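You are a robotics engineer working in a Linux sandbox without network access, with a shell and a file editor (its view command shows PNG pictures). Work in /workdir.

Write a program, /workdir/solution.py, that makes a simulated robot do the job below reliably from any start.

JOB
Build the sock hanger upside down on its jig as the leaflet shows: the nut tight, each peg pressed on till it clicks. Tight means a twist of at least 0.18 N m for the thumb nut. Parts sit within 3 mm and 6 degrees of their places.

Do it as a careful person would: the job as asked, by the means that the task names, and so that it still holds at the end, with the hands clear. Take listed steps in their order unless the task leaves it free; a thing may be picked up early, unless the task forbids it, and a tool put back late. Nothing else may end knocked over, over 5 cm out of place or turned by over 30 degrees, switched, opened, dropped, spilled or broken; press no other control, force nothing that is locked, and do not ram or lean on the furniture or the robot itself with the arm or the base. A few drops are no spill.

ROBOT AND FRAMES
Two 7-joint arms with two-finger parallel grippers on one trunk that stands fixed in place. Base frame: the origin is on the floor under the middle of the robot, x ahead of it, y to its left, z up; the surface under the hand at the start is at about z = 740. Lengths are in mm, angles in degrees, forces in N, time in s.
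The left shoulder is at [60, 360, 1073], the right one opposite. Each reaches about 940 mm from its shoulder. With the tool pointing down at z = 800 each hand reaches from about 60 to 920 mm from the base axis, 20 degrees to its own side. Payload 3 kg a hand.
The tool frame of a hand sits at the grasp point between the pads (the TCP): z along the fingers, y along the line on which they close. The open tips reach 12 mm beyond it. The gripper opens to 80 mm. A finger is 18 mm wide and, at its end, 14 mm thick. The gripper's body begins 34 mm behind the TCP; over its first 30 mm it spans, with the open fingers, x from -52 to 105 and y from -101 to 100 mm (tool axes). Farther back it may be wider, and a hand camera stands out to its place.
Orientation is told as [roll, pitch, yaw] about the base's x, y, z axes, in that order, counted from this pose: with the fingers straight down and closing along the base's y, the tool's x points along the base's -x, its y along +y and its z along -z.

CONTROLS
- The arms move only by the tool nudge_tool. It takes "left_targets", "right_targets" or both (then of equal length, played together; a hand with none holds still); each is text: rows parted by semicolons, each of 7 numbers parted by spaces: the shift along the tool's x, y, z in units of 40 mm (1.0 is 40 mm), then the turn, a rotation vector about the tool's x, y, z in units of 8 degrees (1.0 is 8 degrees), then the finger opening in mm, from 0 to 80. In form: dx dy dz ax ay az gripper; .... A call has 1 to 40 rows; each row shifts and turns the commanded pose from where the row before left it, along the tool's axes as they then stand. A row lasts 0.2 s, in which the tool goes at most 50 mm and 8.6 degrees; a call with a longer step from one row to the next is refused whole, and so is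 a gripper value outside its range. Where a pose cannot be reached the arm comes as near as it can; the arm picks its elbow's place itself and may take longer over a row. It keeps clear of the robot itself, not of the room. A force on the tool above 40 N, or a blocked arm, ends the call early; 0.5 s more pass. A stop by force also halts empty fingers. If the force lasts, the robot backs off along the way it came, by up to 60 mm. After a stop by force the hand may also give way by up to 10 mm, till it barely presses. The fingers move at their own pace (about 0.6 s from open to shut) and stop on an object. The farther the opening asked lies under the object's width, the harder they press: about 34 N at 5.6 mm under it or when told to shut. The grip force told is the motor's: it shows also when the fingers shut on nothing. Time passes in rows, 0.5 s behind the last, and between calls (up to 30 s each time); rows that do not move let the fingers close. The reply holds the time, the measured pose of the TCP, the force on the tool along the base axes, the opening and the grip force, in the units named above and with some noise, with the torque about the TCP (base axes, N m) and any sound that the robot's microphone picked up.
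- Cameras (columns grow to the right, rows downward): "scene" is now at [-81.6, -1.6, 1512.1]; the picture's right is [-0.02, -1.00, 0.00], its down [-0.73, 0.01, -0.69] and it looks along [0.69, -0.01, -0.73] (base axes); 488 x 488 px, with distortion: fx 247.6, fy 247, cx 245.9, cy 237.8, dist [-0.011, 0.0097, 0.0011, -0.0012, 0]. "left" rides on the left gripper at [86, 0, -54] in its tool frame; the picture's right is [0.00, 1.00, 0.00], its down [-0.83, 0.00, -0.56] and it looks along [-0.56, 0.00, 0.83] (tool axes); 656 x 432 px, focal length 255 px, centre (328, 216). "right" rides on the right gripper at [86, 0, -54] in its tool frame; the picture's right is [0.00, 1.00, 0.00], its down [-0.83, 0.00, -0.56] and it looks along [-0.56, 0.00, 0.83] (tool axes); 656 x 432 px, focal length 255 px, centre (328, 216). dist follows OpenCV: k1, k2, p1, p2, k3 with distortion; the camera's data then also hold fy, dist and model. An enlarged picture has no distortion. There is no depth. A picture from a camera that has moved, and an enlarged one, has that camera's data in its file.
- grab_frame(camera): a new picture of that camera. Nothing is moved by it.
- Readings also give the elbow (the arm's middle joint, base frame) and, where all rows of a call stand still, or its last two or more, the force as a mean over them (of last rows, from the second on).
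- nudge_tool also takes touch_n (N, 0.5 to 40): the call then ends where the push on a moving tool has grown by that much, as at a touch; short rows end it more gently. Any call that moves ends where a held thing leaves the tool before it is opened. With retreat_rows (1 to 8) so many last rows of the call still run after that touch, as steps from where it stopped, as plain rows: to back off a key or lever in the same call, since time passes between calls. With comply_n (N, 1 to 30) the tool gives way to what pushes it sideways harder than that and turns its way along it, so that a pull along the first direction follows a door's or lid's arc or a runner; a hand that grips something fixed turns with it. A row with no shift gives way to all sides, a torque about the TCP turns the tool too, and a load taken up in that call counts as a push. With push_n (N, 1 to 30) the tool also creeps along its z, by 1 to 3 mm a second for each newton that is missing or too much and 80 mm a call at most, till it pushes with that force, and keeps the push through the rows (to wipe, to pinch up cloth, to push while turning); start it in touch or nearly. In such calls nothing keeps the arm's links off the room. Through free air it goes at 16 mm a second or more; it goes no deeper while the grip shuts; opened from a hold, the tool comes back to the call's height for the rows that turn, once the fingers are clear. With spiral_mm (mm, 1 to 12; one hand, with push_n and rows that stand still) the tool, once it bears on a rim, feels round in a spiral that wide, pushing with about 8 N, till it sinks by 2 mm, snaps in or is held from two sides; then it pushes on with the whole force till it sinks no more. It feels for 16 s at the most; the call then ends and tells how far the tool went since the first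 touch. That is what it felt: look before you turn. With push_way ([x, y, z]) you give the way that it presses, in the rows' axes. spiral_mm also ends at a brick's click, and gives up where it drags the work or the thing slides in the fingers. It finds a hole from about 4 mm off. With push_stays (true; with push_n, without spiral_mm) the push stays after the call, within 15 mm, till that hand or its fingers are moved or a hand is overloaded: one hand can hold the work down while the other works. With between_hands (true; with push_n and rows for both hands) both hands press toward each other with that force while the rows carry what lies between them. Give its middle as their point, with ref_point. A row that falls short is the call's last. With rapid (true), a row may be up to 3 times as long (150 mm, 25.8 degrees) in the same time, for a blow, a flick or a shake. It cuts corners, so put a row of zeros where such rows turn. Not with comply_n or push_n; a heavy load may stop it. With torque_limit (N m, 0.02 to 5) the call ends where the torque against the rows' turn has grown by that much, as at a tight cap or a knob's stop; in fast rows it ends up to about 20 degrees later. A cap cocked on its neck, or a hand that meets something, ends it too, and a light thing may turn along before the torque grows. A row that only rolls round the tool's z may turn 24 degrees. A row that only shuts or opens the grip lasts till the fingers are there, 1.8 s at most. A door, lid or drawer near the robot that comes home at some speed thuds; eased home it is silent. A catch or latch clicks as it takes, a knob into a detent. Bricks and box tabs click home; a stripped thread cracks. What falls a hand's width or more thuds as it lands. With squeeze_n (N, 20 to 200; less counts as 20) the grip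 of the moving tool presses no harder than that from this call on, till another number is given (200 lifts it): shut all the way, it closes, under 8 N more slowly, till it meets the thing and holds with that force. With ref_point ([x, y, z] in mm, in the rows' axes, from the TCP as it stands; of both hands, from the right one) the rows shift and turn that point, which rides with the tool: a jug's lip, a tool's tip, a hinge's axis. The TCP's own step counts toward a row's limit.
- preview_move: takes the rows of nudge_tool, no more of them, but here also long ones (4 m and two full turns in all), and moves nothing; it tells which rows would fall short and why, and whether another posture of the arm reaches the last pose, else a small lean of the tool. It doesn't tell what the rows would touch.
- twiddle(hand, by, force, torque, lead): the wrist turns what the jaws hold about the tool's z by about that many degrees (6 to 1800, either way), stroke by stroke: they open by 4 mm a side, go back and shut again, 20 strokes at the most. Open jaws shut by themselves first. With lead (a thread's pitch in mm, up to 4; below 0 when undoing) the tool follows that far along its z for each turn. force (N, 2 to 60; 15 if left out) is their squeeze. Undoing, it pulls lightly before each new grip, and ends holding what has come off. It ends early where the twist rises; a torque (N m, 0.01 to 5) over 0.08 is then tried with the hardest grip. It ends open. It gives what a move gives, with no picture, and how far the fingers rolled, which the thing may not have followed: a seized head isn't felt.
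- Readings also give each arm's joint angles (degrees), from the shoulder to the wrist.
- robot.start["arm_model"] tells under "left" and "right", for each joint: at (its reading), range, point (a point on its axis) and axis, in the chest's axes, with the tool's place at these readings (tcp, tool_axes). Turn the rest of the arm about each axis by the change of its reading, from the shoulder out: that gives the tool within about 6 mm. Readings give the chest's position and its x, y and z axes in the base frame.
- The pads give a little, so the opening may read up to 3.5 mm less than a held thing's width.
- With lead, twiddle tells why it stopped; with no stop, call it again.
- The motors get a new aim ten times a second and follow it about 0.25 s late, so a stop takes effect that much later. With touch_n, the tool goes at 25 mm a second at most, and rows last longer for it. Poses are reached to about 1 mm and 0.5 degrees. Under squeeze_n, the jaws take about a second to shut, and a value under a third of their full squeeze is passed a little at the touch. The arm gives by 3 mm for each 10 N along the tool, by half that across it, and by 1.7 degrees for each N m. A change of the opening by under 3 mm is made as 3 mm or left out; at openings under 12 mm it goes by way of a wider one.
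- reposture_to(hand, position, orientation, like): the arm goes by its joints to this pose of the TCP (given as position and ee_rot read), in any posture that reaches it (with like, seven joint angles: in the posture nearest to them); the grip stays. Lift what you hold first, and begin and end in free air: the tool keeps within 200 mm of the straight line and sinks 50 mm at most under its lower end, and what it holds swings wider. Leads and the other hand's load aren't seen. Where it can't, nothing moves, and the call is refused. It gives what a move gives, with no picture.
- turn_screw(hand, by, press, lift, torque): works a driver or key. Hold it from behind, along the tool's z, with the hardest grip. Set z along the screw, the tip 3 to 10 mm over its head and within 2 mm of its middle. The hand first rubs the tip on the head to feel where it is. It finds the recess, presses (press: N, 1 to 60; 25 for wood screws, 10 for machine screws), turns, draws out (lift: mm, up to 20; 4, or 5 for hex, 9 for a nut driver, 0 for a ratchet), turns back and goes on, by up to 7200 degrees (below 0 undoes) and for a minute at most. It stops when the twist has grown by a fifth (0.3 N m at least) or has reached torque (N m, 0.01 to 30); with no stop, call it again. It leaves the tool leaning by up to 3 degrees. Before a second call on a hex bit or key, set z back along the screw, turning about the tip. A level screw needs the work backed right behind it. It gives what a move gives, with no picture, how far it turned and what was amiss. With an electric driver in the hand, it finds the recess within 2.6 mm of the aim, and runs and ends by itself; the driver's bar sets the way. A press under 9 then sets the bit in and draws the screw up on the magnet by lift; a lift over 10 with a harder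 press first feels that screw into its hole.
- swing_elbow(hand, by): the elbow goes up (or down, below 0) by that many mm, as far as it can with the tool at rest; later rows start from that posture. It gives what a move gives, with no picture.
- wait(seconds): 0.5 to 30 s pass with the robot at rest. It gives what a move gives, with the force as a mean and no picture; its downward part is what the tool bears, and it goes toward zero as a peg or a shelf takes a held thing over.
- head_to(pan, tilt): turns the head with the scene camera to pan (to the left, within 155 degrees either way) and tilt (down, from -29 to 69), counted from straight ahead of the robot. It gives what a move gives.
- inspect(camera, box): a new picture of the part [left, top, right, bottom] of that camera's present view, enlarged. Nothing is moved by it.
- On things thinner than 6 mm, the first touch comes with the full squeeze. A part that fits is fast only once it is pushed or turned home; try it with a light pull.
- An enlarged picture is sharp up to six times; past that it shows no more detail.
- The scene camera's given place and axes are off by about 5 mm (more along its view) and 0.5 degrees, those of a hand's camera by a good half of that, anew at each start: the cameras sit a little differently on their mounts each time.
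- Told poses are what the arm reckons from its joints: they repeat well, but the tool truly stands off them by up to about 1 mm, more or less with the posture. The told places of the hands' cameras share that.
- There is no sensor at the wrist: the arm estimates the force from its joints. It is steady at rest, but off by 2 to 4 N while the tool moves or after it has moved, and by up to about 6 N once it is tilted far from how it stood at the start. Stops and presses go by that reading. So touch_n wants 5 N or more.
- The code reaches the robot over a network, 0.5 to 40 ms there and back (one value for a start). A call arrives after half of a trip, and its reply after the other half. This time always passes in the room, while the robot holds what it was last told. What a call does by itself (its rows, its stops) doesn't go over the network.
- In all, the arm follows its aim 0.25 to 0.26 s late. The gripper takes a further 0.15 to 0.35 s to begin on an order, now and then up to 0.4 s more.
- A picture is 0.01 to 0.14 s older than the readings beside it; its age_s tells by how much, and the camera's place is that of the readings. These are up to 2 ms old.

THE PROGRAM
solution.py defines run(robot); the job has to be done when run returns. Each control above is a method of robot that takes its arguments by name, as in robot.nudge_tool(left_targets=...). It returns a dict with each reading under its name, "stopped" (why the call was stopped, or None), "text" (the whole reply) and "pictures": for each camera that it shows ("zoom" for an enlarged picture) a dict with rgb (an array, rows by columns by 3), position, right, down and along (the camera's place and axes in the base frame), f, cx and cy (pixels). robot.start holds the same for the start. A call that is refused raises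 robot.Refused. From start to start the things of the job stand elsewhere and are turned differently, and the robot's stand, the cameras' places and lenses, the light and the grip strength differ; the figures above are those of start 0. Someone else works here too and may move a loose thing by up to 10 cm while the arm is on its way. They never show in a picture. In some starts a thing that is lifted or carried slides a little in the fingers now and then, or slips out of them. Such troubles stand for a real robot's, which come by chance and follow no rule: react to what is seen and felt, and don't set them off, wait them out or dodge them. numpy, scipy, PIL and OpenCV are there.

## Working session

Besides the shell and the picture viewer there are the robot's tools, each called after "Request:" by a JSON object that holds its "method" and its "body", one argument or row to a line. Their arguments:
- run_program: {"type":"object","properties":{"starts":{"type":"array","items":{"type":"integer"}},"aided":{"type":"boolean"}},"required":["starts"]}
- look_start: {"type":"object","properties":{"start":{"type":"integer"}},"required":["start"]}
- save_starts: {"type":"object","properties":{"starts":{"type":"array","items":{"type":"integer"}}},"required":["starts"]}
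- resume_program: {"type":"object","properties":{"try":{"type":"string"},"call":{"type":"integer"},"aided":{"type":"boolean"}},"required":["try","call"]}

Start 0 reads:
t: 0.0
left_position: [533.8, 126.3, 1070.0]
left_ee_rot: [0.0, 0.1, 0.1]
left_force: [0.0, 0.0, 0.0]
left_wrist_torque: [0.0, 0.0, 0.0]
left_grip_width: 80.0
left_grip_force: 0.1
left_joint angles: [20.6, -3.1, 5.6, 122.4, 0.4, 60.8, 26.0]
left_elbow: [118.1, 330.1, 1392.9]
right_position: [539.9, -291.1, 1073.3]
right_ee_rot: [0.0, 0.0, 0.0]
right_force: [0.0, 0.0, 0.0]
right_wrist_torque: [0.0, 0.0, 0.0]
right_grip_width: 80.0
right_grip_force: 0.1
right_joint angles: [4.1, -10.7, 3.9, 130.3, 0.8, 60.3, 7.6]
right_elbow: [81.9, -353.0, 1399.1]
chest position: [-0.2, 0.1, 1073.0]
chest axes: [[1.0, -0.0002, 0.0], [0.0002, 1.0, 0.0], [0.0, 0.0, 1.0]]
head pan, tilt: [-1.1, 46.7]
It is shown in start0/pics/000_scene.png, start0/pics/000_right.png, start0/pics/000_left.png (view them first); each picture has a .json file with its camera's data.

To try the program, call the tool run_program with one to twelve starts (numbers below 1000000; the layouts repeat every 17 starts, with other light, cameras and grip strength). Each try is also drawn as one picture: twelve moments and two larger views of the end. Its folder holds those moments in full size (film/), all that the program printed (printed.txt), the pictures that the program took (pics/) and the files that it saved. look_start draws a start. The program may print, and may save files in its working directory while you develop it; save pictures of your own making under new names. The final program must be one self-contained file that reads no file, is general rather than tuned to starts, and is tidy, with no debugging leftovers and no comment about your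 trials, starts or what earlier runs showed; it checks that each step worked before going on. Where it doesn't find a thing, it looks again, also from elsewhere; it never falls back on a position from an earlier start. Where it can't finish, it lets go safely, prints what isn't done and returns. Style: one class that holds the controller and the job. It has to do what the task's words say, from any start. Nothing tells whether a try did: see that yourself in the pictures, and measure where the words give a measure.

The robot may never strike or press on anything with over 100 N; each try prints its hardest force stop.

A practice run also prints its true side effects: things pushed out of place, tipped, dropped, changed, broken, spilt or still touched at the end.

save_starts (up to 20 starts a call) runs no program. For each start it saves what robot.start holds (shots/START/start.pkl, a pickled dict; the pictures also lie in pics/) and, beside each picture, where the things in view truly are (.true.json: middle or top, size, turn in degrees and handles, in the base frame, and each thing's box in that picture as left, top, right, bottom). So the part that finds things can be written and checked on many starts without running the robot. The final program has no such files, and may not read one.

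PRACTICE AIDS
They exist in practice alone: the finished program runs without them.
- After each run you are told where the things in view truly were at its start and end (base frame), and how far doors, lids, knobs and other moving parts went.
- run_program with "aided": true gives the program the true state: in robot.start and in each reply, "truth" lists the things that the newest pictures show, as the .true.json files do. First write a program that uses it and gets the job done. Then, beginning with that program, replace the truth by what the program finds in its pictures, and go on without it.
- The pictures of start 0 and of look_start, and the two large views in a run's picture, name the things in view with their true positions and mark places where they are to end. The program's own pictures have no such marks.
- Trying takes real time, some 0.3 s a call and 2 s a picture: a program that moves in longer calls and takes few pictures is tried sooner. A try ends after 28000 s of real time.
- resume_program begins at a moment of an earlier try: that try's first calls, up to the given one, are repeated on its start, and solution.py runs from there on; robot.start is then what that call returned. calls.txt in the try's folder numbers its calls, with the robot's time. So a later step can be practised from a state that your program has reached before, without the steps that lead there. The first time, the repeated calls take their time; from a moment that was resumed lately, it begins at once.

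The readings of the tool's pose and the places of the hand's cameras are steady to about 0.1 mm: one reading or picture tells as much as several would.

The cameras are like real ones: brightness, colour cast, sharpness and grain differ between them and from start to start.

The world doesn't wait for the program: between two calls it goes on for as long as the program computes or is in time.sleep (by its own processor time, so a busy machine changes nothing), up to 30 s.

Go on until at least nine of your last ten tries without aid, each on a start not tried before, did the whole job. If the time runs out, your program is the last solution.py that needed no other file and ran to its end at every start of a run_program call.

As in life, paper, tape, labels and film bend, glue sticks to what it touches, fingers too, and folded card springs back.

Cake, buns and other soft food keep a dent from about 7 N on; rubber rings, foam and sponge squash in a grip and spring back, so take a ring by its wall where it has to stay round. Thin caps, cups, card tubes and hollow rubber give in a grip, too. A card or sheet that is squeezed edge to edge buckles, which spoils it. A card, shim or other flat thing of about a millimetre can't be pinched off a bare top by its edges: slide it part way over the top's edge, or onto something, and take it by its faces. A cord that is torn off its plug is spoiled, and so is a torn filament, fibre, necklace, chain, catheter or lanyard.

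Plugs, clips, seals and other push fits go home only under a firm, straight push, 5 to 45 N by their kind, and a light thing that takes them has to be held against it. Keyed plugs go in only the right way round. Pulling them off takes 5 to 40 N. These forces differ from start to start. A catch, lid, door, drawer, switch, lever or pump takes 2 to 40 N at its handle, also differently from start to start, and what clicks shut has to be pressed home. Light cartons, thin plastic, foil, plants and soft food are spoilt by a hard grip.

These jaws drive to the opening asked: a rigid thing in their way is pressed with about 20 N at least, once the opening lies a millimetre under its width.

```bash
cd /workdir; ls -laR . | head -50; cat start0/pics/*.json; nproc; python3 -V; pip list 2>/dev/null
```

```text
.:
total 16
drwxr-xr-x  4 agent agent 4096 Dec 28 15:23 .
drwxr-xr-x 22 root  root  4096 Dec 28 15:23 ..
drwxr-xr-x  2 agent agent 4096 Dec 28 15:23 pics
drwxr-xr-x  3 agent agent 4096 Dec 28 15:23 start0

./pics:
total 8
drwxr-xr-x 2 agent agent 4096 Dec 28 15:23 .
drwxr-xr-x 4 agent agent 4096 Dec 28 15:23 ..

./start0:
total 12
drwxr-xr-x 3 agent agent 4096 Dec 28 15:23 .
drwxr-xr-x 4 agent agent 4096 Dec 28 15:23 ..
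drwxr-xr-x 2 agent agent 4096 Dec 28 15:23 pics

./start0/pics:
total 1196
drwxr-xr-x 2 agent agent   4096 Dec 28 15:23 .
drwxr-xr-x 3 agent agent   4096 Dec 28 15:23 ..
-rw-r--r-- 1 agent agent    193 Jan  1  1970 000_left.json
-rw-r--r-- 1 agent agent 397386 Jan  1  1970 000_left.png
-rw-r--r-- 1 agent agent    192 Jan  1  1970 000_right.json
-rw-r--r-- 1 agent agent 414021 Jan  1  1970 000_right.png
-rw-r--r-- 1 agent agent    272 Jan  1  1970 000_scene.json
-rw-r--r-- 1 agent agent 382229 Jan  1  1970 000_scene.png
{"position": [447.6, 127.5, 1123.3], "right": [0.0003, 1.0, 0.0007], "down": [0.8276, -0.0005, 0.5612], "along": [0.5612, 0.0004, -0.8276], "f": 254.8, "cx": 328.0, "cy": 216.0, "age_s": 0.019}{"position": [454.1, -291.0, 1127.8], "right": [0.0021, 1.0, 0.0], "down": [0.8267, -0.0017, 0.5627], "along": [0.5627, -0.0012, -0.8267], "f": 254.8, "cx": 328.0, "cy": 216.0, "age_s": 0.044}{"position": [-81.6, -1.6, 1512.1], "right": [-0.0192, -0.9998, 0.0], "down": [-0.7272, 0.014, -0.6863], "along": [0.6861, -0.0132, -0.7274], "f": 247.6, "cx": 245.9, "cy": 237.8, "fy": 247.0, "dist": [-0.011, 0.0097, 0.0011, -0.0012, 0], "model": "radial", "age_s": 0.02}2
Python 3.13.15
```

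View /workdir/start0/pics/000_scene.png

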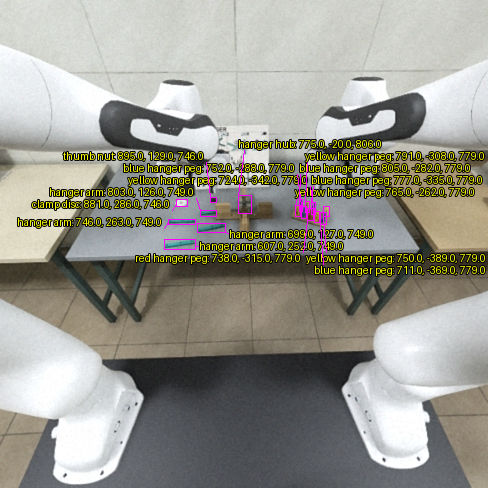

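View /workdir/start0/pics/000_right.png

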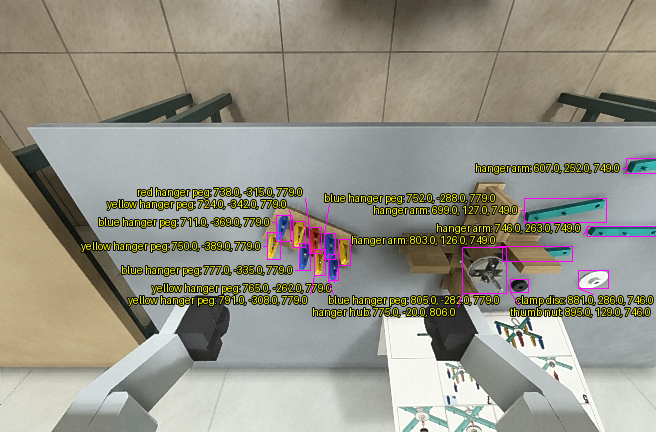

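View /workdir/start0/pics/000_left.png

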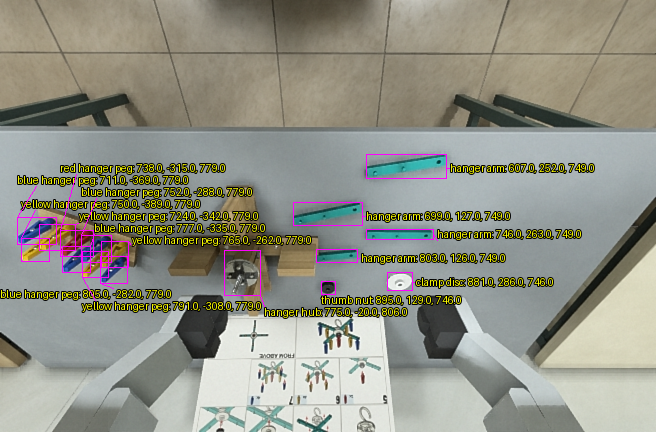

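Request:
{"method": "save_starts", "body": {
  "starts": [0,1,2,3,4,5,6,7,8,9,10,11,12,13,14,15,16]
}}

```text
shots/0: start.pkl, pics/000_scene.true.json, pics/000_right.true.json, pics/000_left.true.json
shots/1: start.pkl, pics/000_scene.true.json, pics/000_right.true.json, pics/000_left.true.json
shots/2: start.pkl, pics/000_scene.true.json, pics/000_right.true.json, pics/000_left.true.json
shots/3: start.pkl, pics/000_scene.true.json, pics/000_right.true.json, pics/000_left.true.json
shots/4: start.pkl, pics/000_scene.true.json, pics/000_right.true.json, pics/000_left.true.json
shots/5: start.pkl, pics/000_scene.true.json, pics/000_right.true.json, pics/000_left.true.json
shots/6: start.pkl, pics/000_scene.true.json, pics/000_right.true.json, pics/000_left.true.json
shots/7: start.pkl, pics/000_scene.true.json, pics/000_right.true.json, pics/000_left.true.json
shots/8: start.pkl, pics/000_scene.true.json, pics/000_right.true.json, pics/000_left.true.json
shots/9: start.pkl, pics/000_scene.true.json, pics/000_right.true.json, pics/000_left.true.json
shots/10: start.pkl, pics/000_scene.true.json, pics/000_right.true.json, pics/000_left.true.json
shots/11: start.pkl, pics/000_scene.true.json, pics/000_right.true.json, pics/000_left.true.json
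shots/12: start.pkl, pics/000_scene.true.json, pics/000_right.true.json, pics/000_left.true.json
shots/13: start.pkl, pics/000_scene.true.json, pics/000_right.true.json, pics/000_left.true.json
shots/14: start.pkl, pics/000_scene.true.json, pics/000_right.true.json, pics/000_left.true.json
shots/15: start.pkl, pics/000_scene.true.json, pics/000_right.true.json, pics/000_left.true.json
shots/16: start.pkl, pics/000_scene.true.json, pics/000_right.true.json, pics/000_left.true.json
```

```bash
cd /workdir; python3 -c "
import numpy, scipy, cv2, PIL; print(numpy.__version__, scipy.__version__, cv2.__version__, PIL.__version__)
import importlib
for m in ['matplotlib','skimage','sklearn','torch']:
    try: importlib.import_module(m); print(m,'ok')
    except Exception as e: print(m,'no')
"; free -g
```

```text
2.3.5 1.16.1 4.12.0 12.3.0
matplotlib no
skimage no
sklearn no
torch no
               total        used        free      shared  buff/cache   available
Mem:               3           0           3           0           0           3
Swap:              0           0           0
```

```bash
cd /workdir; ls shots/0 shots/0/pics; cat shots/0/pics/000_scene.true.json; echo; python3 -c "
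import pickle
d=pickle.load(open('shots/0/start.pkl','rb'))
for k,v in d.items():
    if k=='pictures':
        for c,p in v.items(): print(c,{a:(b if a!='rgb' else b.shape) for a,b in p.items()})
    else: print(k,':',v)
"
```

```text
shots/0:
pics
start.pkl

shots/0/pics:
000_left.json
000_left.png
000_left.true.json
000_right.json
000_right.png
000_right.true.json
000_scene.json
000_scene.png
000_scene.true.json
{"time_s": 0.0, "things": [{"name": "hanger arm", "centre": [607.0, 252.0, 749.0], "size": [122.0, 16.0, 18.0], "yaw": -80.0, "tilt": 0, "foot_top_z": [740.0, 758.0], "box": [164, 239, 195, 249]}, {"name": "hanger arm", "centre": [699.0, 127.0, 749.0], "size": [122.0, 16.0, 18.0], "yaw": -76.0, "tilt": 0, "foot_top_z": [740.0, 758.0], "box": [197, 223, 225, 232]}, {"name": "hanger arm", "centre": [746.0, 263.0, 749.0], "size": [122.0, 16.0, 18.0], "yaw": -90.0, "tilt": 0, "foot_top_z": [740.0, 758.0], "box": [168, 219, 195, 224]}, {"name": "hanger arm", "centre": [803.0, 126.0, 749.0], "size": [122.0, 16.0, 18.0], "yaw": -82.0, "tilt": 0, "foot_top_z": [740.0, 758.0], "box": [200, 210, 216, 216]}, {"name": "clamp disc", "centre": [881.0, 286.0, 746.0], "size": [53.0, 53.0, 12.0], "yaw": -101.0, "tilt": 0, "foot_top_z": [740.0, 752.0], "box": [176, 199, 187, 206]}, {"name": "yellow hanger peg", "centre": [765.0, -262.0, 779.0], "size": [18.0, 13.0, 58.0], "yaw": -117.0, "tilt": 0, "foot_top_z": [750.0, 808.0], "box": [295, 205, 300, 216]}, {"name": "blue hanger peg", "centre": [777.0, -335.0, 779.0], "size": [18.0, 13.0, 58.0], "yaw": -117.0, "tilt": 0, "foot_top_z": [750.0, 808.0], "box": [311, 202, 315, 214]}, {"name": "yellow hanger peg", "centre": [724.0, -342.0, 779.0], "size": [18.0, 13.0, 58.0], "yaw": -117.0, "tilt": 0, "foot_top_z": [750.0, 808.0], "box":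 [314, 211, 319, 222]}, {"name": "blue hanger peg", "centre": [805.0, -282.0, 779.0], "size": [18.0, 13.0, 58.0], "yaw": -117.0, "tilt": 0, "foot_top_z": [750.0, 808.0], "box": [299, 199, 302, 211]}, {"name": "yellow hanger peg", "centre": [750.0, -389.0, 779.0], "size": [18.0, 13.0, 58.0], "yaw": -117.0, "tilt": 0, "foot_top_z": [750.0, 808.0], "box": [323, 206, 329, 216]}, {"name": "blue hanger peg", "centre": [752.0, -288.0, 779.0], "size": [18.0, 13.0, 58.0], "yaw": -117.0, "tilt": 0, "foot_top_z": [750.0, 808.0], "box": [301, 206, 306, 218]}, {"name": "yellow hanger peg", "centre": [791.0, -308.0, 779.0], "size": [18.0, 13.0, 58.0], "yaw": -117.0, "tilt": 0, "foot_top_z": [750.0, 808.0], "box": [305, 201, 309, 212]}, {"name": "blue hanger peg", "centre": [711.0, -369.0, 779.0], "size": [18.0, 13.0, 58.0], "yaw": -117.0, "tilt": 0, "foot_top_z": [750.0, 808.0], "box": [320, 212, 326, 224]}, {"name": "thumb nut", "centre": [895.0, 129.0, 746.0], "size": [29.0, 29.0, 12.0], "yaw": -77.0, "tilt": 0, "foot_top_z": [740.0, 752.0], "box": [210, 197, 216, 202]}, {"name": "red hanger peg", "centre": [738.0, -315.0, 779.0], "size": [18.0, 13.0, 58.0], "yaw": -117.0, "tilt": 0, "foot_top_z": [750.0, 808.0], "box": [307, 208, 313, 220]}, {"name": "hanger hub", "centre": [775.0, -20.0, 806.0], "size": [58.0, 58.0, 110.0], "yaw": -90.0, "tilt": 0, "foot_top_z": [751.0, 861.0], "box": [238, 195, 251, 213]}]}
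stopped : None
text : t: 0.0
left_position: [533.8, 126.3, 1070.0]
left_ee_rot: [0.0, 0.1, 0.1]
left_force: [0.0, 0.0, 0.0]
left_wrist_torque: [0.0, 0.0, 0.0]
left_grip_width: 80.0
left_grip_force: 0.1
left_joint angles: [20.6, -3.1, 5.6, 122.4, 0.4, 60.8, 26.0]
left_elbow: [118.1, 330.1, 1392.9]
right_position: [539.9, -291.1, 1073.3]
right_ee_rot: [0.0, 0.0, 0.0]
right_force: [0.0, 0.0, 0.0]
right_wrist_torque: [0.0, 0.0, 0.0]
right_grip_width: 80.0
right_grip_force: 0.1
right_joint angles: [4.1, -10.7, 3.9, 130.3, 0.8, 60.3, 7.6]
right_elbow: [81.9, -353.0, 1399.1]
chest position: [-0.2, 0.1, 1073.0]
chest axes: [[1.0, -0.0002, 0.0], [0.0002, 1.0, 0.0], [0.0, 0.0, 1.0]]
head pan, tilt: [-1.1, 46.7]
t : 0.0
left_position : [533.8, 126.3, 1070.0]
left_ee_rot : [0.0, 0.1, 0.1]
left_force : [0.0, 0.0, 0.0]
left_wrist_torque : [0.0, 0.0, 0.0]
left_grip_width : 80.0
left_grip_force : 0.1
left_joint angles : [20.6, -3.1, 5.6, 122.4, 0.4, 60.8, 26.0]
left_elbow : [118.1, 330.1, 1392.9]
right_position : [539.9, -291.1, 1073.3]
right_ee_rot : [0.0, 0.0, 0.0]
right_force : [0.0, 0.0, 0.0]
right_wrist_torque : [0.0, 0.0, 0.0]
right_grip_width : 80.0
right_grip_force : 0.1
right_joint angles : [4.1, -10.7, 3.9, 130.3, 0.8, 60.3, 7.6]
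right_elbow : [81.9, -353.0, 1399.1]
chest position : [-0.2, 0.1, 1073.0]
chest axes : [[1.0, -0.0002, 0.0], [0.0002, 1.0, 0.0], [0.0, 0.0, 1.0]]
head pan, tilt : [-1.1, 46.7]
scene {'position': array([ -81.6,   -1.6, 1512.1]), 'right': array([-0.0192, -0.9998,  0.    ]), 'down': array([-0.7272,  0.014 , -0.6863]), 'along': array([ 0.6861, -0.0132, -0.7274]), 'f': 247.6, 'cx': 245.9, 'cy': 237.8, 'fy': 247.0, 'dist': array([-0.011 ,  0.0097,  0.0011, -0.0012,  0.    ]), 'model': 'radial', 'age_s': 0.02, 'rgb': (488, 488, 3)}
right {'position': array([ 454.1, -291. , 1127.8]), 'right': array([0.0021, 1.    , 0.    ]), 'down': array([ 0.8267, -0.0017,  0.5627]), 'along': array([ 0.5627, -0.0012, -0.8267]), 'f': 254.8, 'cx': 328.0, 'cy': 216.0, 'age_s': 0.044, 'rgb': (432, 656, 3)}
left {'position': array([ 447.6,  127.5, 1123.3]), 'right': array([3.e-04, 1.e+00, 7.e-04]), 'down': array([ 8.276e-01, -5.000e-04,  5.612e-01]), 'along': array([ 5.612e-01,  4.000e-04, -8.276e-01]), 'f': 254.8, 'cx': 328.0, 'cy': 216.0, 'age_s': 0.019, 'rgb': (432, 656, 3)}
arm_model : {'left': {'at': [20.59, -3.1, 5.57, 122.37, 0.37, 60.83, 26.03], 'range': [[-164.0, 164.0], [-99.0, 99.0], [-164.0, 164.0], [6.0, 174.0], [-164.0, 164.0], [-33.0, 179.0], [-209.0, 119.0]], 'point': [[60.0, 360.0, 0.0], [60.0, 360.0, 0.0], [44.0, 366.0, 315.5], [118.0, 329.7, 320.0], [455.1, 164.8, 204.1], [455.1, 164.8, 204.1], [534.0, 126.4, 96.9]], 'axis': [[0.0, 0.0, -1.0], [0.3517, 0.9361, 0.0], [0.0506, -0.019, -0.9985], [0.4407, 0.8977, 0.0052], [-0.7841, 0.3821, 0.4891], [0.4379, 0.899, -0.0003], [0.0019, -0.0006, 1.0]], 'slides': [False, False, False, False, False, False, False], 'tcp': [533.8, 126.4, -3.1], 'tool_axes': [[-1.0, -0.0012, 0.0019], [-0.0012, 1.0, 0.0006], [-0.0019, 0.0006, -1.0]]}, 'right':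 {'at': [4.14, -10.66, 3.88, 130.32, 0.83, 60.33, 7.57], 'range': [[-164.0, 164.0], [-99.0, 99.0], [-164.0, 164.0], [6.0, 174.0], [-164.0, 164.0], [-33.0, 179.0], [-209.0, 119.0]], 'point': [[60.0, -360.0, 0.0], [60.0, -360.0, 0.0], [1.7, -364.2, 310.5], [82.0, -352.8, 325.8], [453.0, -302.5, 207.3], [453.0, -302.5, 207.3], [540.3, -290.9, 100.3]], 'axis': [[0.0, 0.0, 1.0], [-0.0722, 0.9974, 0.0], [-0.1846, -0.0134, 0.9827], [-0.1384, 0.9903, -0.0125], [0.8613, 0.1141, -0.4951], [-0.1313, 0.9914, 0.0001], [-0.0002, 0.0001, -1.0]], 'slides': [False, False, False, False, False, False, False], 'tcp': [540.2, -290.9, 0.3], 'tool_axes': [[-1.0, 0.0006, 0.0002], [0.0006, 1.0, 0.0001], [-0.0002, 0.0001, -1.0]]}}
```

```bash
cd /workdir; cat > /tmp/sum.py <<'E'
import json,glob,pickle,numpy as np
for s in range(17):
    th={}
    for c in ['scene','left','right']:
        for t in json.load(open(f'shots/{s}/pics/000_{c}.true.json'))['things']:
            th[(t['name'],tuple(t['centre']))]=t
    d=pickle.load(open(f'shots/{s}/start.pkl','rb'))
    print('==',s,d['left_position'],d['right_position'],d['chest position'],d['head pan, tilt'])
    for k in sorted(th):
        t=th[k]
        print('   ',t['name'],t['centre'],t['yaw'],t['size'],t['tilt'])
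E
python3 /tmp/sum.py | head -150
python3 - <<'E'
from PIL import Image
W=Image.new('RGB',(488*4,488*2))
for i in range(8):
    W.paste(Image.open(f'/workdir/shots/{i}/pics/000_scene.png'),((i%4)*488,(i//4)*488))
W.save('/tmp/m.png')
E
```

```text
== 0 [533.8, 126.3, 1070.0] [539.9, -291.1, 1073.3] [-0.2, 0.1, 1073.0] [-1.1, 46.7]
    blue hanger peg [711.0, -369.0, 779.0] -117.0 [18.0, 13.0, 58.0] 0
    blue hanger peg [752.0, -288.0, 779.0] -117.0 [18.0, 13.0, 58.0] 0
    blue hanger peg [777.0, -335.0, 779.0] -117.0 [18.0, 13.0, 58.0] 0
    blue hanger peg [805.0, -282.0, 779.0] -117.0 [18.0, 13.0, 58.0] 0
    clamp disc [881.0, 286.0, 746.0] -101.0 [53.0, 53.0, 12.0] 0
    hanger arm [607.0, 252.0, 749.0] -80.0 [122.0, 16.0, 18.0] 0
    hanger arm [699.0, 127.0, 749.0] -76.0 [122.0, 16.0, 18.0] 0
    hanger arm [746.0, 263.0, 749.0] -90.0 [122.0, 16.0, 18.0] 0
    hanger arm [803.0, 126.0, 749.0] -82.0 [122.0, 16.0, 18.0] 0
    hanger hub [775.0, -20.0, 806.0] -90.0 [58.0, 58.0, 110.0] 0
    red hanger peg [738.0, -315.0, 779.0] -117.0 [18.0, 13.0, 58.0] 0
    thumb nut [895.0, 129.0, 746.0] -77.0 [29.0, 29.0, 12.0] 0
    yellow hanger peg [724.0, -342.0, 779.0] -117.0 [18.0, 13.0, 58.0] 0
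    yellow hanger peg [750.0, -389.0, 779.0] -117.0 [18.0, 13.0, 58.0] 0
    yellow hanger peg [765.0, -262.0, 779.0] -117.0 [18.0, 13.0, 58.0] 0
    yellow hanger peg [791.0, -308.0, 779.0] -117.0 [18.0, 13.0, 58.0] 0
== 1 [531.4, 95.7, 1098.9] [488.6, -379.9, 1078.9] [-0.0, 0.0, 1073.1] [0.2, 34.9]
    blue hanger peg [614.0, -354.0, 779.0] -118.0 [18.0, 13.0, 58.0] 0
    blue hanger peg [656.0, -275.0, 779.0] -118.0 [18.0, 13.0, 58.0] 0
    blue hanger peg [681.0, -322.0, 779.0] -118.0 [18.0, 13.0, 58.0] 0
    blue hanger peg [709.0, -268.0, 779.0] -118.0 [18.0, 13.0, 58.0] 0
    clamp disc [882.0, 269.0, 746.0] -79.0 [53.0, 53.0, 12.0] 0
    hanger arm [622.0, 240.0, 749.0] -107.0 [122.0, 16.0, 18.0] 0
    hanger arm [711.0, 266.0, 749.0] -88.0 [122.0, 16.0, 18.0] 0
    hanger arm [754.0, 263.0, 749.0] -83.0 [122.0, 16.0, 18.0] 0
    hanger arm [830.0, 133.0, 749.0] -74.0 [122.0, 16.0, 18.0] 0
    peg board [661.0, -311.0, 749.0] -118.0 [160.0, 84.0, 18.0] 0
    red hanger peg [642.0, -301.0, 779.0] -118.0 [18.0, 13.0, 58.0] 0
    thumb nut [903.0, 158.0, 746.0] -105.0 [29.0, 29.0, 12.0] 0
    yellow hanger peg [628.0, -328.0, 779.0] -118.0 [18.0, 13.0, 58.0] 0
    yellow hanger peg [653.0, -375.0, 779.0] -118.0 [18.0, 13.0, 58.0] 0
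    yellow hanger peg [670.0, -248.0, 779.0] -118.0 [18.0, 13.0, 58.0] 0
    yellow hanger peg [695.0, -295.0, 779.0] -118.0 [18.0, 13.0, 58.0] 0
== 2 [671.4, 130.8, 1043.3] [490.9, -239.2, 1098.5] [0.0, 0.0, 1073.1] [-6.3, 50.5]
    blue hanger peg [663.0, -257.0, 779.0] -65.0 [18.0, 13.0, 58.0] 0
    blue hanger peg [690.0, -211.0, 779.0] -65.0 [18.0, 13.0, 58.0] 0
    blue hanger peg [702.0, -338.0, 779.0] -65.0 [18.0, 13.0, 58.0] 0
    blue hanger peg [716.0, -265.0, 779.0] -65.0 [18.0, 13.0, 58.0] 0
    clamp disc [818.0, 332.0, 746.0] -99.0 [53.0, 53.0, 12.0] 0
    hanger arm [629.0, 241.0, 749.0] -95.0 [122.0, 16.0, 18.0] 0
    hanger arm [688.0, 176.0, 749.0] -75.0 [122.0, 16.0, 18.0] 0
    hanger arm [740.0, 248.0, 749.0] -85.0 [122.0, 16.0, 18.0] 0
    hanger arm [828.0, 224.0, 749.0] -91.0 [122.0, 16.0, 18.0] 0
    hanger hub [775.0, -20.0, 806.0] -90.0 [58.0, 58.0, 110.0] 0
    red hanger peg [676.0, -284.0, 779.0] -65.0 [18.0, 13.0, 58.0] 0
    thumb nut [841.0, 118.0, 746.0] -110.0 [29.0, 29.0, 12.0] 0
    yellow hanger peg [650.0, -230.0, 779.0] -65.0 [18.0, 13.0, 58.0] 0
    yellow hanger peg [689.0, -311.0, 779.0] -65.0 [18.0, 13.0, 58.0] 0
    yellow hanger peg [703.0, -238.0, 779.0] -65.0 [18.0, 13.0, 58.0] 0
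    yellow hanger peg [742.0, -319.0, 779.0] -65.0 [18.0, 13.0, 58.0] 0
== 3 [590.3, 215.5, 1087.5] [525.5, -247.3, 1072.5] [0.1, 0.1, 1072.9] [1.5, 52.0]
    blue hanger peg [731.0, -271.0, 779.0] -58.0 [18.0, 13.0, 58.0] 0
    blue hanger peg [753.0, -222.0, 779.0] -58.0 [18.0, 13.0, 58.0] 0
    blue hanger peg [778.0, -347.0, 779.0] -58.0 [18.0, 13.0, 58.0] 0
    blue hanger peg [784.0, -273.0, 779.0] -58.0 [18.0, 13.0, 58.0] 0
    clamp disc [884.0, 309.0, 746.0] -68.0 [53.0, 53.0, 12.0] 0
    hanger arm [596.0, 201.0, 749.0] -88.0 [122.0, 16.0, 18.0] 0
    hanger arm [690.0, 219.0, 749.0] -112.0 [122.0, 16.0, 18.0] 0
    hanger arm [756.0, 215.0, 749.0] -91.0 [122.0, 16.0, 18.0] 0
    hanger arm [818.0, 247.0, 749.0] -88.0 [122.0, 16.0, 18.0] 0
    peg board [766.0, -285.0, 749.0] -58.0 [160.0, 84.0, 18.0] 0
    red hanger peg [747.0, -296.0, 779.0] -58.0 [18.0, 13.0, 58.0] 0
    thumb nut [902.0, 101.0, 746.0] -112.0 [29.0, 29.0, 12.0] 0
    yellow hanger peg [715.0, -245.0, 779.0] -58.0 [18.0, 13.0, 58.0] 0
    yellow hanger peg [763.0, -322.0, 779.0] -58.0 [18.0, 13.0, 58.0] 0
    yellow hanger peg [769.0, -248.0, 779.0] -58.0 [18.0, 13.0, 58.0] 0
    yellow hanger peg [816.0, -324.0, 779.0] -58.0 [18.0, 13.0, 58.0] 0
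== 4 [566.6, 183.2, 1109.1] [476.0, -272.4, 1118.3] [-0.1, 0.1, 1073.0] [-0.7, 31.5]
    blue hanger peg [675.0, -378.0, 779.0] -95.0 [18.0, 13.0, 58.0] 0
    blue hanger peg [683.0, -288.0, 779.0] -95.0 [18.0, 13.0, 58.0] 0
    blue hanger peg [724.0, -322.0, 779.0] -95.0 [18.0, 13.0, 58.0] 0
    blue hanger peg [729.0, -262.0, 779.0] -95.0 [18.0, 13.0, 58.0] 0
    clamp disc [938.0, 282.0, 746.0] -58.0 [53.0, 53.0, 12.0] 0
    hanger arm [591.0, 186.0, 749.0] -80.0 [122.0, 16.0, 18.0] 0
    hanger arm [669.0, 144.0, 749.0] -109.0 [122.0, 16.0, 18.0] 0
    hanger arm [744.0, 221.0, 749.0] -95.0 [122.0, 16.0, 18.0] 0
    hanger arm [827.0, 179.0, 749.0] -95.0 [122.0, 16.0, 18.0] 0
    hanger hub [775.0, -20.0, 806.0] -90.0 [58.0, 58.0, 110.0] 0
    red hanger peg [680.0, -318.0, 779.0] -95.0 [18.0, 13.0, 58.0] 0
    thumb nut [882.0, 117.0, 746.0] -69.0 [29.0, 29.0, 12.0] 0
    yellow hanger peg [678.0, -348.0, 779.0] -95.0 [18.0, 13.0, 58.0] 0
    yellow hanger peg [685.0, -258.0, 779.0] -95.0 [18.0, 13.0, 58.0] 0
    yellow hanger peg [719.0, -382.0, 779.0] -95.0 [18.0, 13.0, 58.0] 0
    yellow hanger peg [727.0, -292.0, 779.0] -95.0 [18.0, 13.0, 58.0] 0
== 5 [603.3, 127.8, 1071.9] [484.2, -303.1, 1133.5] [-0.3, -0.2, 1073.1] [-5.5, 46.3]
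    blue hanger peg [763.0, -381.0, 779.0] -93.0 [18.0, 13.0, 58.0] 0
    blue hanger peg [768.0, -291.0, 779.0] -93.0 [18.0, 13.0, 58.0] 0
    blue hanger peg [811.0, -324.0, 779.0] -93.0 [18.0, 13.0, 58.0] 0
    blue hanger peg [814.0, -264.0, 779.0] -93.0 [18.0, 13.0, 58.0] 0
    clamp disc [886.0, 267.0, 746.0] -96.0 [53.0, 53.0, 12.0] 0
    hanger arm [645.0, 235.0, 749.0] -108.0 [122.0, 16.0, 18.0] 0
    hanger arm [713.0, 285.0, 749.0] -92.0 [122.0, 16.0, 18.0] 0
    hanger arm [765.0, 236.0, 749.0] -96.0 [122.0, 16.0, 18.0] 0
    hanger arm [816.0, 167.0, 749.0] -90.0 [122.0, 16.0, 18.0] 0
    hanger hub [775.0, -20.0, 806.0] -90.0 [58.0, 58.0, 110.0] 0
    red hanger peg [767.0, -321.0, 779.0] -93.0 [18.0, 13.0, 58.0] 0
    thumb nut [912.0, 129.0, 746.0] -112.0 [29.0, 29.0, 12.0] 0
    yellow hanger peg [765.0, -351.0, 779.0] -93.0 [18.0, 13.0, 58.0] 0
    yellow hanger peg [770.0, -261.0, 779.0] -93.0 [18.0, 13.0, 58.0] 0
    yellow hanger peg [807.0, -384.0, 779.0] -93.0 [18.0, 13.0, 58.0] 0
    yellow hanger peg [812.0, -294.0, 779.0] -93.0 [18.0, 13.0, 58.0] 0
== 6 [514.4, 149.0, 1085.3] [432.1, -282.0, 1107.5] [0.1, 0.1, 1073.0] [-0.8, 41.8]
    blue hanger peg [724.0, -284.0, 779.0] -122.0 [18.0, 13.0, 58.0] 0
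    blue hanger peg [771.0, -208.0, 779.0] -122.0 [18.0, 13.0, 58.0] 0
    blue hanger peg [793.0, -256.0, 779.0] -122.0 [18.0, 13.0, 58.0] 0
    blue hanger peg [824.0, -205.0, 779.0] -122.0 [18.0, 13.0, 58.0] 0
    clamp disc [845.0, 331.0, 746.0] -116.0 [53.0, 53.0, 12.0] 0
    hanger arm [629.0, 213.0, 749.0] -88.0 [122.0, 16.0, 18.0] 0
    hanger arm [715.0, 179.0, 749.0] -85.0 [122.0, 16.0, 18.0] 0
    hanger arm [755.0, 240.0, 749.0] -88.0 [122.0, 16.0, 18.0] 0
    hanger arm [809.0, 154.0, 749.0] -94.0 [122.0, 16.0, 18.0] 0
    hanger hub [775.0, -20.0, 806.0] -90.0 [58.0, 58.0, 110.0] 0
    red hanger peg [755.0, -233.0, 779.0] -122.0 [18.0, 13.0, 58.0] 0
    thumb nut [879.0, 121.0, 746.0] -60.0 [29.0, 29.0, 12.0] 0
    yellow hanger peg [739.0, -259.0, 779.0] -122.0 [18.0, 13.0, 58.0] 0
    yellow hanger peg [761.0, -307.0, 779.0] -122.0 [18.0, 13.0, 58.0] 0
    yellow hanger peg [787.0, -182.0, 779.0] -122.0 [18.0, 13.0, 58.0] 0
    yellow hanger peg [808.0, -231.0, 779.0] -122.0 [18.0, 13.0, 58.0] 0
== 7 [535.9, 118.8, 1122.9] [317.7, -691.7, 1045.4] [0.1, -0.1, 1072.7] [-8.1, 40.9]
    blue hanger peg [683.0, -395.0, 779.0] -99.0 [18.0, 13.0, 58.0] 0
    blue hanger peg [698.0, -306.0, 779.0] -99.0 [18.0, 13.0, 58.0] 0
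    blue hanger peg [736.0, -343.0, 779.0] -99.0 [18.0, 13.0, 58.0] 0
    blue hanger peg [746.0, -284.0, 779.0] -99.0 [18.0, 13.0, 58.0] 0
    clamp disc [915.0, 260.0, 746.0] -64.0 [53.0, 53.0, 12.0] 0
    hanger arm [621.0, 212.0, 749.0] -60.0 [122.0, 16.0, 18.0] 0
    hanger arm [699.0, 127.0, 749.0] -101.0 [122.0, 16.0, 18.0] 0
    hanger arm [744.0, 179.0, 749.0] -91.0 [122.0, 16.0, 18.0] 0
    hanger arm [815.0, 247.0, 749.0] -71.0 [122.0, 16.0, 18.0] 0
    hanger hub [775.0, -20.0, 806.0] -90.0 [58.0, 58.0, 110.0] 0
    red hanger peg [693.0, -336.0, 779.0] -99.0 [18.0, 13.0, 58.0] 0
    thumb nut [848.0, 98.0, 746.0] -89.0 [29.0, 29.0, 12.0] 0
    yellow hanger peg [688.0, -365.0, 779.0] -99.0 [18.0, 13.0, 58.0] 0
    yellow hanger peg [703.0, -276.0, 779.0] -99.0 [18.0, 13.0, 58.0] 0
    yellow hanger peg [727.0, -402.0, 779.0] -99.0 [18.0, 13.0, 58.0] 0
    yellow hanger peg [741.0, -313.0, 779.0] -99.0 [18.0, 13.0, 58.0] 0
== 8 [612.1, 174.2, 1077.2] [498.8, -257.1, 1085.6] [-0.2, 0.0, 1073.1] [3.8, 31.7]
    blue hanger peg [607.0, -190.0, 779.0] -87.0 [18.0, 13.0, 58.0] 0
    blue hanger peg [611.0, -280.0, 779.0] -87.0 [18.0, 13.0, 58.0] 0
    blue hanger peg [649.0, -158.0, 779.0] -87.0 [18.0, 13.0, 58.0] 0
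    blue hanger peg [652.0, -218.0, 779.0] -87.0 [18.0, 13.0, 58.0] 0
    clamp disc [768.0, 332.0, 746.0] -77.0 [53.0, 53.0, 12.0] 0
    hanger arm [652.0, 173.0, 749.0] -71.0 [122.0, 16.0, 18.0] 0
    hanger arm [712.0, 191.0, 749.0] -98.0 [122.0, 16.0, 18.0] 0
    hanger arm [762.0, 217.0, 749.0] -94.0 [122.0, 16.0, 18.0] 0
    hanger arm [825.0, 275.0, 749.0] -88.0 [122.0, 16.0, 18.0] 0
    peg board [630.0, -219.0, 749.0] -87.0 [160.0, 84.0, 18.0] 0
    red hanger peg [608.0, -220.0, 779.0] -87.0 [18.0, 13.0, 58.0] 0
    thumb nut [863.0, 173.0, 746.0] -71.0 [29.0, 29.0, 12.0] 0
    yellow hanger peg [605.0, -160.0, 779.0] -87.0 [18.0, 13.0, 58.0] 0Exception ignored on flushing sys.stdout:
BrokenPipeError: [Errno 32] Broken pipe
```

View /tmp/m.png

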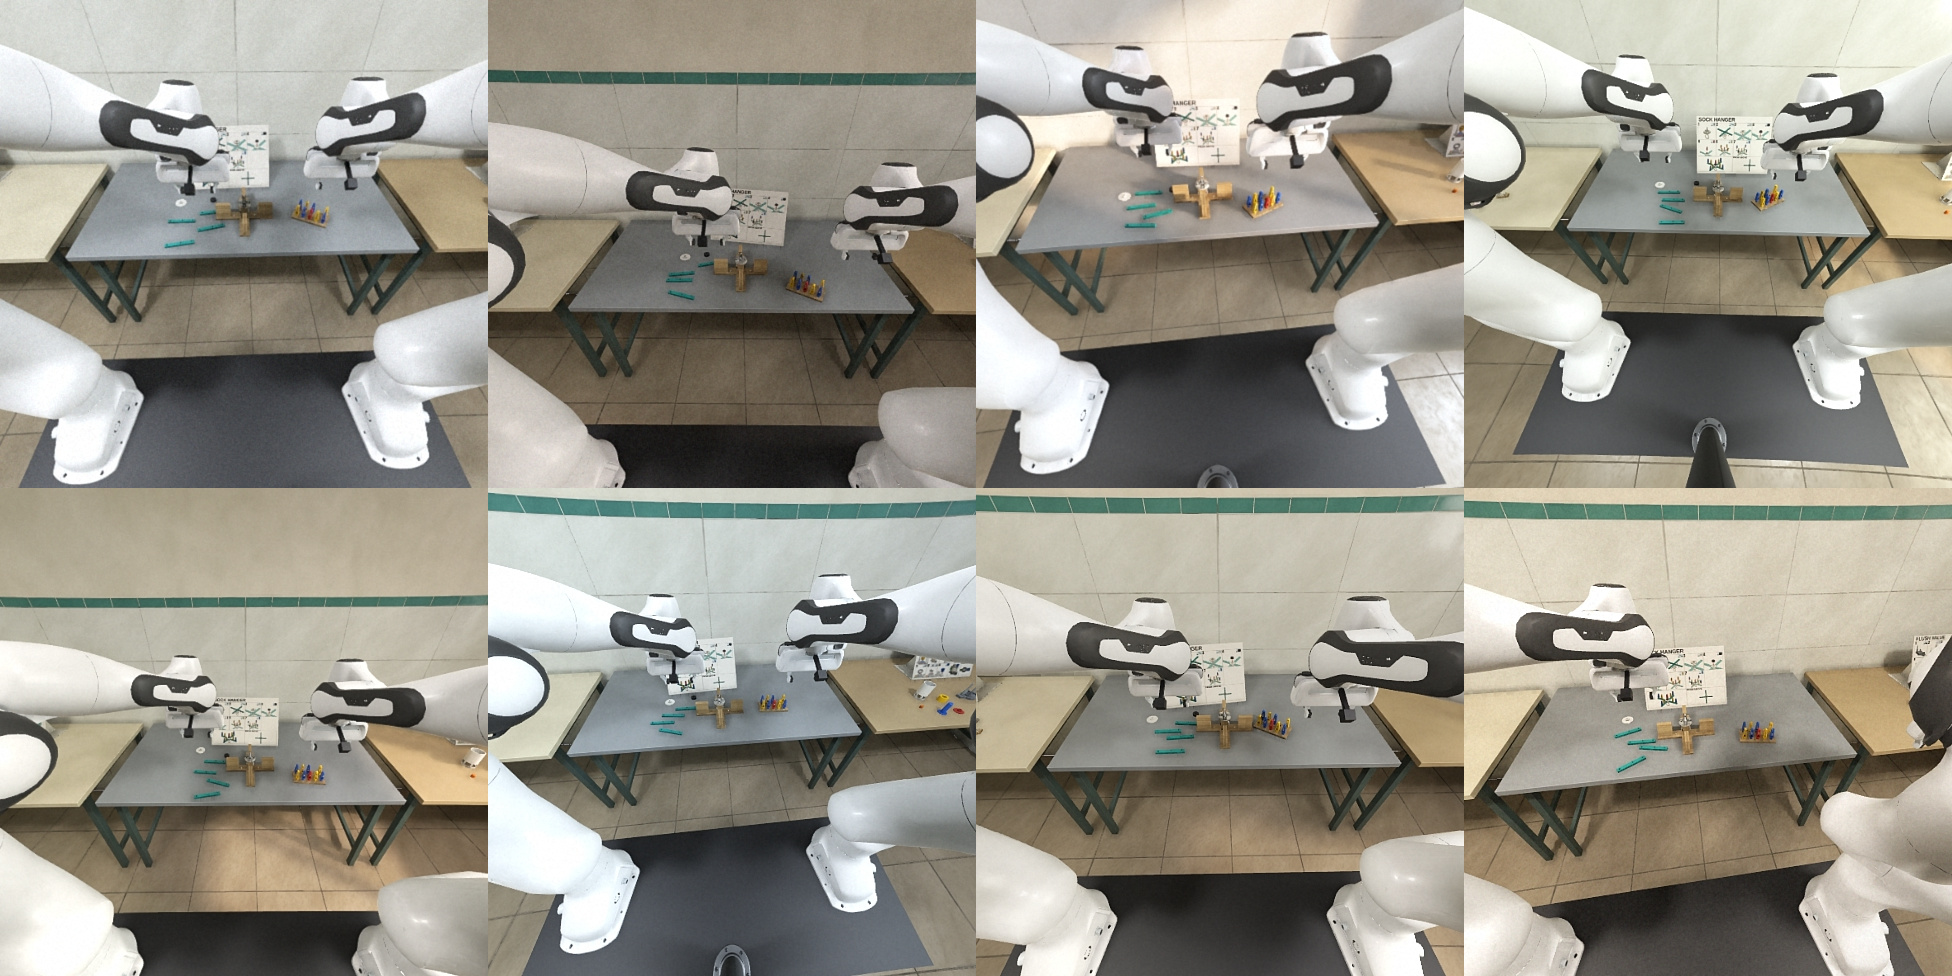

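```bash
cd /workdir; python3 /tmp/sum.py | grep -v "hanger peg" | tail -n +62; python3 /tmp/sum.py | grep "red hanger"
mkdir -p dev; cat > dev/base.py <<'E'
import numpy as np, cv2, pickle
from scipy.spatial.transform import Rotation as Rot
R0=np.diag([-1.,1.,-1.])
def rpy2R(rpy): return Rot.from_euler('xyz',rpy,degrees=True).as_matrix()@R0
class B:
    def __init__(s,robot):
        s.r=robot; s.last=robot.start; s.grip={'left':80.,'right':80.}
    def pose(s,h):
        return np.array(s.last[h+'_position'],float), rpy2R(s.last[h+'_ee_rot'])
    def rows(s,h,p,R,g=None,step=45.,rstep=8.):
        p0,Ra=s.pose(h)
        if g is not None: s.grip[h]=g
        rv=Rot.from_matrix(Ra.T@R).as_rotvec(degrees=True)
        n=max(1,int(np.ceil(max(np.linalg.norm(p-p0)/step,np.linalg.norm(rv)/rstep))))
        out=[];Rc=Ra
        for i in range(n):
            d=Rc.T@(p-p0)/n/40
            out.append(' '.join('%.5f'%v for v in [*d,*(rv/n/8),s.grip[h]]))
            Rc=Rc@Rot.from_rotvec(rv/n,degrees=True).as_matrix()
        return out
    def go(s,h,p,rpy,g=None,step=45.,**kw):
        rows=s.rows(h,np.array(p,float),rpy2R(rpy),g,step)
        for i in range(0,len(rows),40):
            s.last=s.r.nudge_tool(**{h+'_targets':';'.join(rows[i:i+40])},**kw)
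        print('go',h,p,rpy,'->',s.last[h+'_position'],s.last[h+'_ee_rot'],s.last['stopped'],s.last[h+'_joint angles'],s.last[h+'_force'],list(s.last['pictures']))
        return s.last
E
cat dev/base.py > solution.py; cat >> solution.py <<'E'
def run(robot):
    b=B(robot)
    print(robot.start.get('truth'))
    b.go('left',[550,300,1070],[0,0,0])
    r=b.go('right',[750,-20,1000],[0,-30,0])
    print(r['text'])
    r=robot.grab_frame(camera='right')
    print(r['text'])
    b.go('right',[750,-20,1000],[0,-55,0])
    r=robot.grab_frame(camera='right')
    r=robot.inspect(camera='right',box=[200,100,460,400])
    print(r['text'], {k:v for k,v in r['pictures']['zoom'].items() if k!='rgb'}, r['pictures']['zoom']['rgb'].shape)
    b.go('right',[550,-300,1070],[0,0,0])
    r=robot.inspect(camera='scene',box=[190,110,290,200])
    print(r['text'], {k:v for k,v in r['pictures']['zoom'].items() if k!='rgb'}, r['pictures']['zoom']['rgb'].shape)
E
```

```text
    hanger arm [815.0, 247.0, 749.0] -71.0 [122.0, 16.0, 18.0] 0
    hanger hub [775.0, -20.0, 806.0] -90.0 [58.0, 58.0, 110.0] 0
    thumb nut [848.0, 98.0, 746.0] -89.0 [29.0, 29.0, 12.0] 0
== 8 [612.1, 174.2, 1077.2] [498.8, -257.1, 1085.6] [-0.2, 0.0, 1073.1] [3.8, 31.7]
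    clamp disc [768.0, 332.0, 746.0] -77.0 [53.0, 53.0, 12.0] 0
    hanger arm [652.0, 173.0, 749.0] -71.0 [122.0, 16.0, 18.0] 0
    hanger arm [712.0, 191.0, 749.0] -98.0 [122.0, 16.0, 18.0] 0
    hanger arm [762.0, 217.0, 749.0] -94.0 [122.0, 16.0, 18.0] 0
    hanger arm [825.0, 275.0, 749.0] -88.0 [122.0, 16.0, 18.0] 0
    peg board [630.0, -219.0, 749.0] -87.0 [160.0, 84.0, 18.0] 0
    thumb nut [863.0, 173.0, 746.0] -71.0 [29.0, 29.0, 12.0] 0
== 9 [642.4, 136.0, 1081.4] [556.2, -302.9, 1129.9] [0.0, -0.0, 1073.0] [-3.3, 47.4]
    clamp disc [927.0, 295.0, 746.0] -119.0 [53.0, 53.0, 12.0] 0
    hanger arm [600.0, 192.0, 749.0] -97.0 [122.0, 16.0, 18.0] 0
    hanger arm [662.0, 140.0, 749.0] -81.0 [122.0, 16.0, 18.0] 0
    hanger arm [736.0, 208.0, 749.0] -100.0 [122.0, 16.0, 18.0] 0
    hanger arm [794.0, 291.0, 749.0] -103.0 [122.0, 16.0, 18.0] 0
    hanger hub [775.0, -20.0, 806.0] -90.0 [58.0, 58.0, 110.0] 0
    thumb nut [833.0, 92.0, 746.0] -60.0 [29.0, 29.0, 12.0] 0
== 10 [585.5, 177.4, 1050.1] [540.9, -361.0, 1146.3] [-0.0, -0.1, 1073.0] [2.5, 40.9]
    clamp disc [910.0, 281.0, 746.0] -77.0 [53.0, 53.0, 12.0] 0
    hanger arm [638.0, 189.0, 749.0] -108.0 [122.0, 16.0, 18.0] 0
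    hanger arm [699.0, 267.0, 749.0] -83.0 [122.0, 16.0, 18.0] 0
    hanger arm [741.0, 250.0, 749.0] -93.0 [122.0, 16.0, 18.0] 0
    hanger arm [806.0, 248.0, 749.0] -107.0 [122.0, 16.0, 18.0] 0
    hanger hub [775.0, -20.0, 806.0] -90.0 [58.0, 58.0, 110.0] 0
    thumb nut [811.0, 136.0, 746.0] -67.0 [29.0, 29.0, 12.0] 0
== 11 [407.4, 596.5, 1055.4] [441.6, -312.0, 1079.5] [0.1, -0.1, 1073.0] [-6.1, 38.5]
    clamp disc [890.0, 292.0, 746.0] -73.0 [53.0, 53.0, 12.0] 0
    hanger arm [620.0, 220.0, 749.0] -64.0 [122.0, 16.0, 18.0] 0
    hanger arm [679.0, 221.0, 749.0] -90.0 [122.0, 16.0, 18.0] 0
    hanger arm [728.0, 173.0, 749.0] -104.0 [122.0, 16.0, 18.0] 0
    hanger arm [801.0, 286.0, 749.0] -117.0 [122.0, 16.0, 18.0] 0
    peg board [731.0, -347.0, 749.0] -87.0 [160.0, 84.0, 18.0] 0
    thumb nut [805.0, 134.0, 746.0] -57.0 [29.0, 29.0, 12.0] 0
== 12 [661.4, 177.3, 1074.7] [546.3, -343.2, 1071.4] [-0.0, 0.1, 1073.1] [-9.9, 49.3]
    clamp disc [860.0, 324.0, 746.0] -99.0 [53.0, 53.0, 12.0] 0
    hanger arm [626.0, 217.0, 749.0] -84.0 [122.0, 16.0, 18.0] 0
    hanger arm [696.0, 266.0, 749.0] -79.0 [122.0, 16.0, 18.0] 0
    hanger arm [745.0, 199.0, 749.0] -87.0 [122.0, 16.0, 18.0] 0
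    hanger arm [792.0, 246.0, 749.0] -79.0 [122.0, 16.0, 18.0] 0
    hanger hub [775.0, -20.0, 806.0] -90.0 [58.0, 58.0, 110.0] 0
    thumb nut [909.0, 208.0, 746.0] -86.0 [29.0, 29.0, 12.0] 0
== 13 [631.9, 145.1, 1062.3] [424.8, -292.4, 1135.6] [0.1, 0.1, 1073.0] [1.8, 40.9]
    clamp disc [837.0, 295.0, 746.0] -54.0 [53.0, 53.0, 12.0] 0
    hanger arm [645.0, 238.0, 749.0] -102.0 [122.0, 16.0, 18.0] 0
    hanger arm [699.0, 213.0, 749.0] -96.0 [122.0, 16.0, 18.0] 0
    hanger arm [753.0, 147.0, 749.0] -106.0 [122.0, 16.0, 18.0] 0
    hanger arm [821.0, 160.0, 749.0] -94.0 [122.0, 16.0, 18.0] 0
    hanger hub [775.0, -20.0, 806.0] -90.0 [58.0, 58.0, 110.0] 0
    thumb nut [879.0, 76.0, 746.0] -101.0 [29.0, 29.0, 12.0] 0
== 14 [551.7, 135.3, 1128.5] [468.8, -350.1, 1044.5] [0.0, 0.2, 1072.8] [-2.9, 49.6]
    clamp disc [877.0, 279.0, 746.0] -87.0 [53.0, 53.0, 12.0] 0
    hanger arm [599.0, 230.0, 749.0] -89.0 [122.0, 16.0, 18.0] 0
    hanger arm [703.0, 181.0, 749.0] -75.0 [122.0, 16.0, 18.0] 0
    hanger arm [759.0, 256.0, 749.0] -89.0 [122.0, 16.0, 18.0] 0
    hanger arm [822.0, 205.0, 749.0] -91.0 [122.0, 16.0, 18.0] 0
    hanger hub [775.0, -20.0, 806.0] -90.0 [58.0, 58.0, 110.0] 0
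    thumb nut [901.0, 177.0, 746.0] -112.0 [29.0, 29.0, 12.0] 0
== 15 [643.7, 234.3, 1044.2] [508.4, -290.9, 1047.9] [-0.0, 0.0, 1073.0] [0.5, 33.8]
    clamp disc [891.0, 285.0, 746.0] -95.0 [53.0, 53.0, 12.0] 0
    hanger arm [606.0, 111.0, 749.0] -71.0 [122.0, 16.0, 18.0] 0
    hanger arm [696.0, 246.0, 749.0] -85.0 [122.0, 16.0, 18.0] 0
    hanger arm [743.0, 162.0, 749.0] -92.0 [122.0, 16.0, 18.0] 0
    hanger arm [817.0, 218.0, 749.0] -105.0 [122.0, 16.0, 18.0] 0
    peg board [684.0, -241.0, 749.0] -82.0 [160.0, 84.0, 18.0] 0
    thumb nut [884.0, 136.0, 746.0] -67.0 [29.0, 29.0, 12.0] 0
== 16 [531.5, 144.0, 1079.8] [599.7, -314.3, 1097.5] [0.1, -0.1, 1073.1] [0.6, 33.6]
    clamp disc [937.0, 257.0, 746.0] -95.0 [53.0, 53.0, 12.0] 0
    hanger arm [639.0, 142.0, 749.0] -62.0 [122.0, 16.0, 18.0] 0
    hanger arm [709.0, 244.0, 749.0] -99.0 [122.0, 16.0, 18.0] 0
    hanger arm [769.0, 232.0, 749.0] -90.0 [122.0, 16.0, 18.0] 0
    hanger arm [822.0, 234.0, 749.0] -93.0 [122.0, 16.0, 18.0] 0
    peg board [724.0, -316.0, 749.0] -104.0 [160.0, 84.0, 18.0] 0
    thumb nut [870.0, 190.0, 746.0] -111.0 [29.0, 29.0, 12.0] 0
    red hanger peg [738.0, -315.0, 779.0] -117.0 [18.0, 13.0, 58.0] 0
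    red hanger peg [642.0, -301.0, 779.0] -118.0 [18.0, 13.0, 58.0] 0
    red hanger peg [676.0, -284.0, 779.0] -65.0 [18.0, 13.0, 58.0] 0
    red hanger peg [747.0, -296.0, 779.0] -58.0 [18.0, 13.0, 58.0] 0
    red hanger peg [680.0, -318.0, 779.0] -95.0 [18.0, 13.0, 58.0] 0
    red hanger peg [767.0, -321.0, 779.0] -93.0 [18.0, 13.0, 58.0] 0
    red hanger peg [755.0, -233.0, 779.0] -122.0 [18.0, 13.0, 58.0] 0
    red hanger peg [693.0, -336.0, 779.0] -99.0 [18.0, 13.0, 58.0] 0
    red hanger peg [608.0, -220.0, 779.0] -87.0 [18.0, 13.0, 58.0] 0
    red hanger peg [645.0, -293.0, 779.0] -118.0 [18.0, 13.0, 58.0] 0
    red hanger peg [790.0, -329.0, 779.0] -89.0 [18.0, 13.0, 58.0] 0
    red hanger peg [709.0, -348.0, 779.0] -87.0 [18.0, 13.0, 58.0] 0
    red hanger peg [728.0, -287.0, 779.0] -81.0 [18.0, 13.0, 58.0] 0
    red hanger peg [699.0, -258.0, 779.0] -94.0 [18.0, 13.0, 58.0] 0
    red hanger peg [817.0, -339.0, 779.0] -67.0 [18.0, 13.0, 58.0] 0
    red hanger peg [662.0, -244.0, 779.0] -82.0 [18.0, 13.0, 58.0] 0
    red hanger peg [703.0, -311.0, 779.0] -104.0 [18.0, 13.0, 58.0] 0
```

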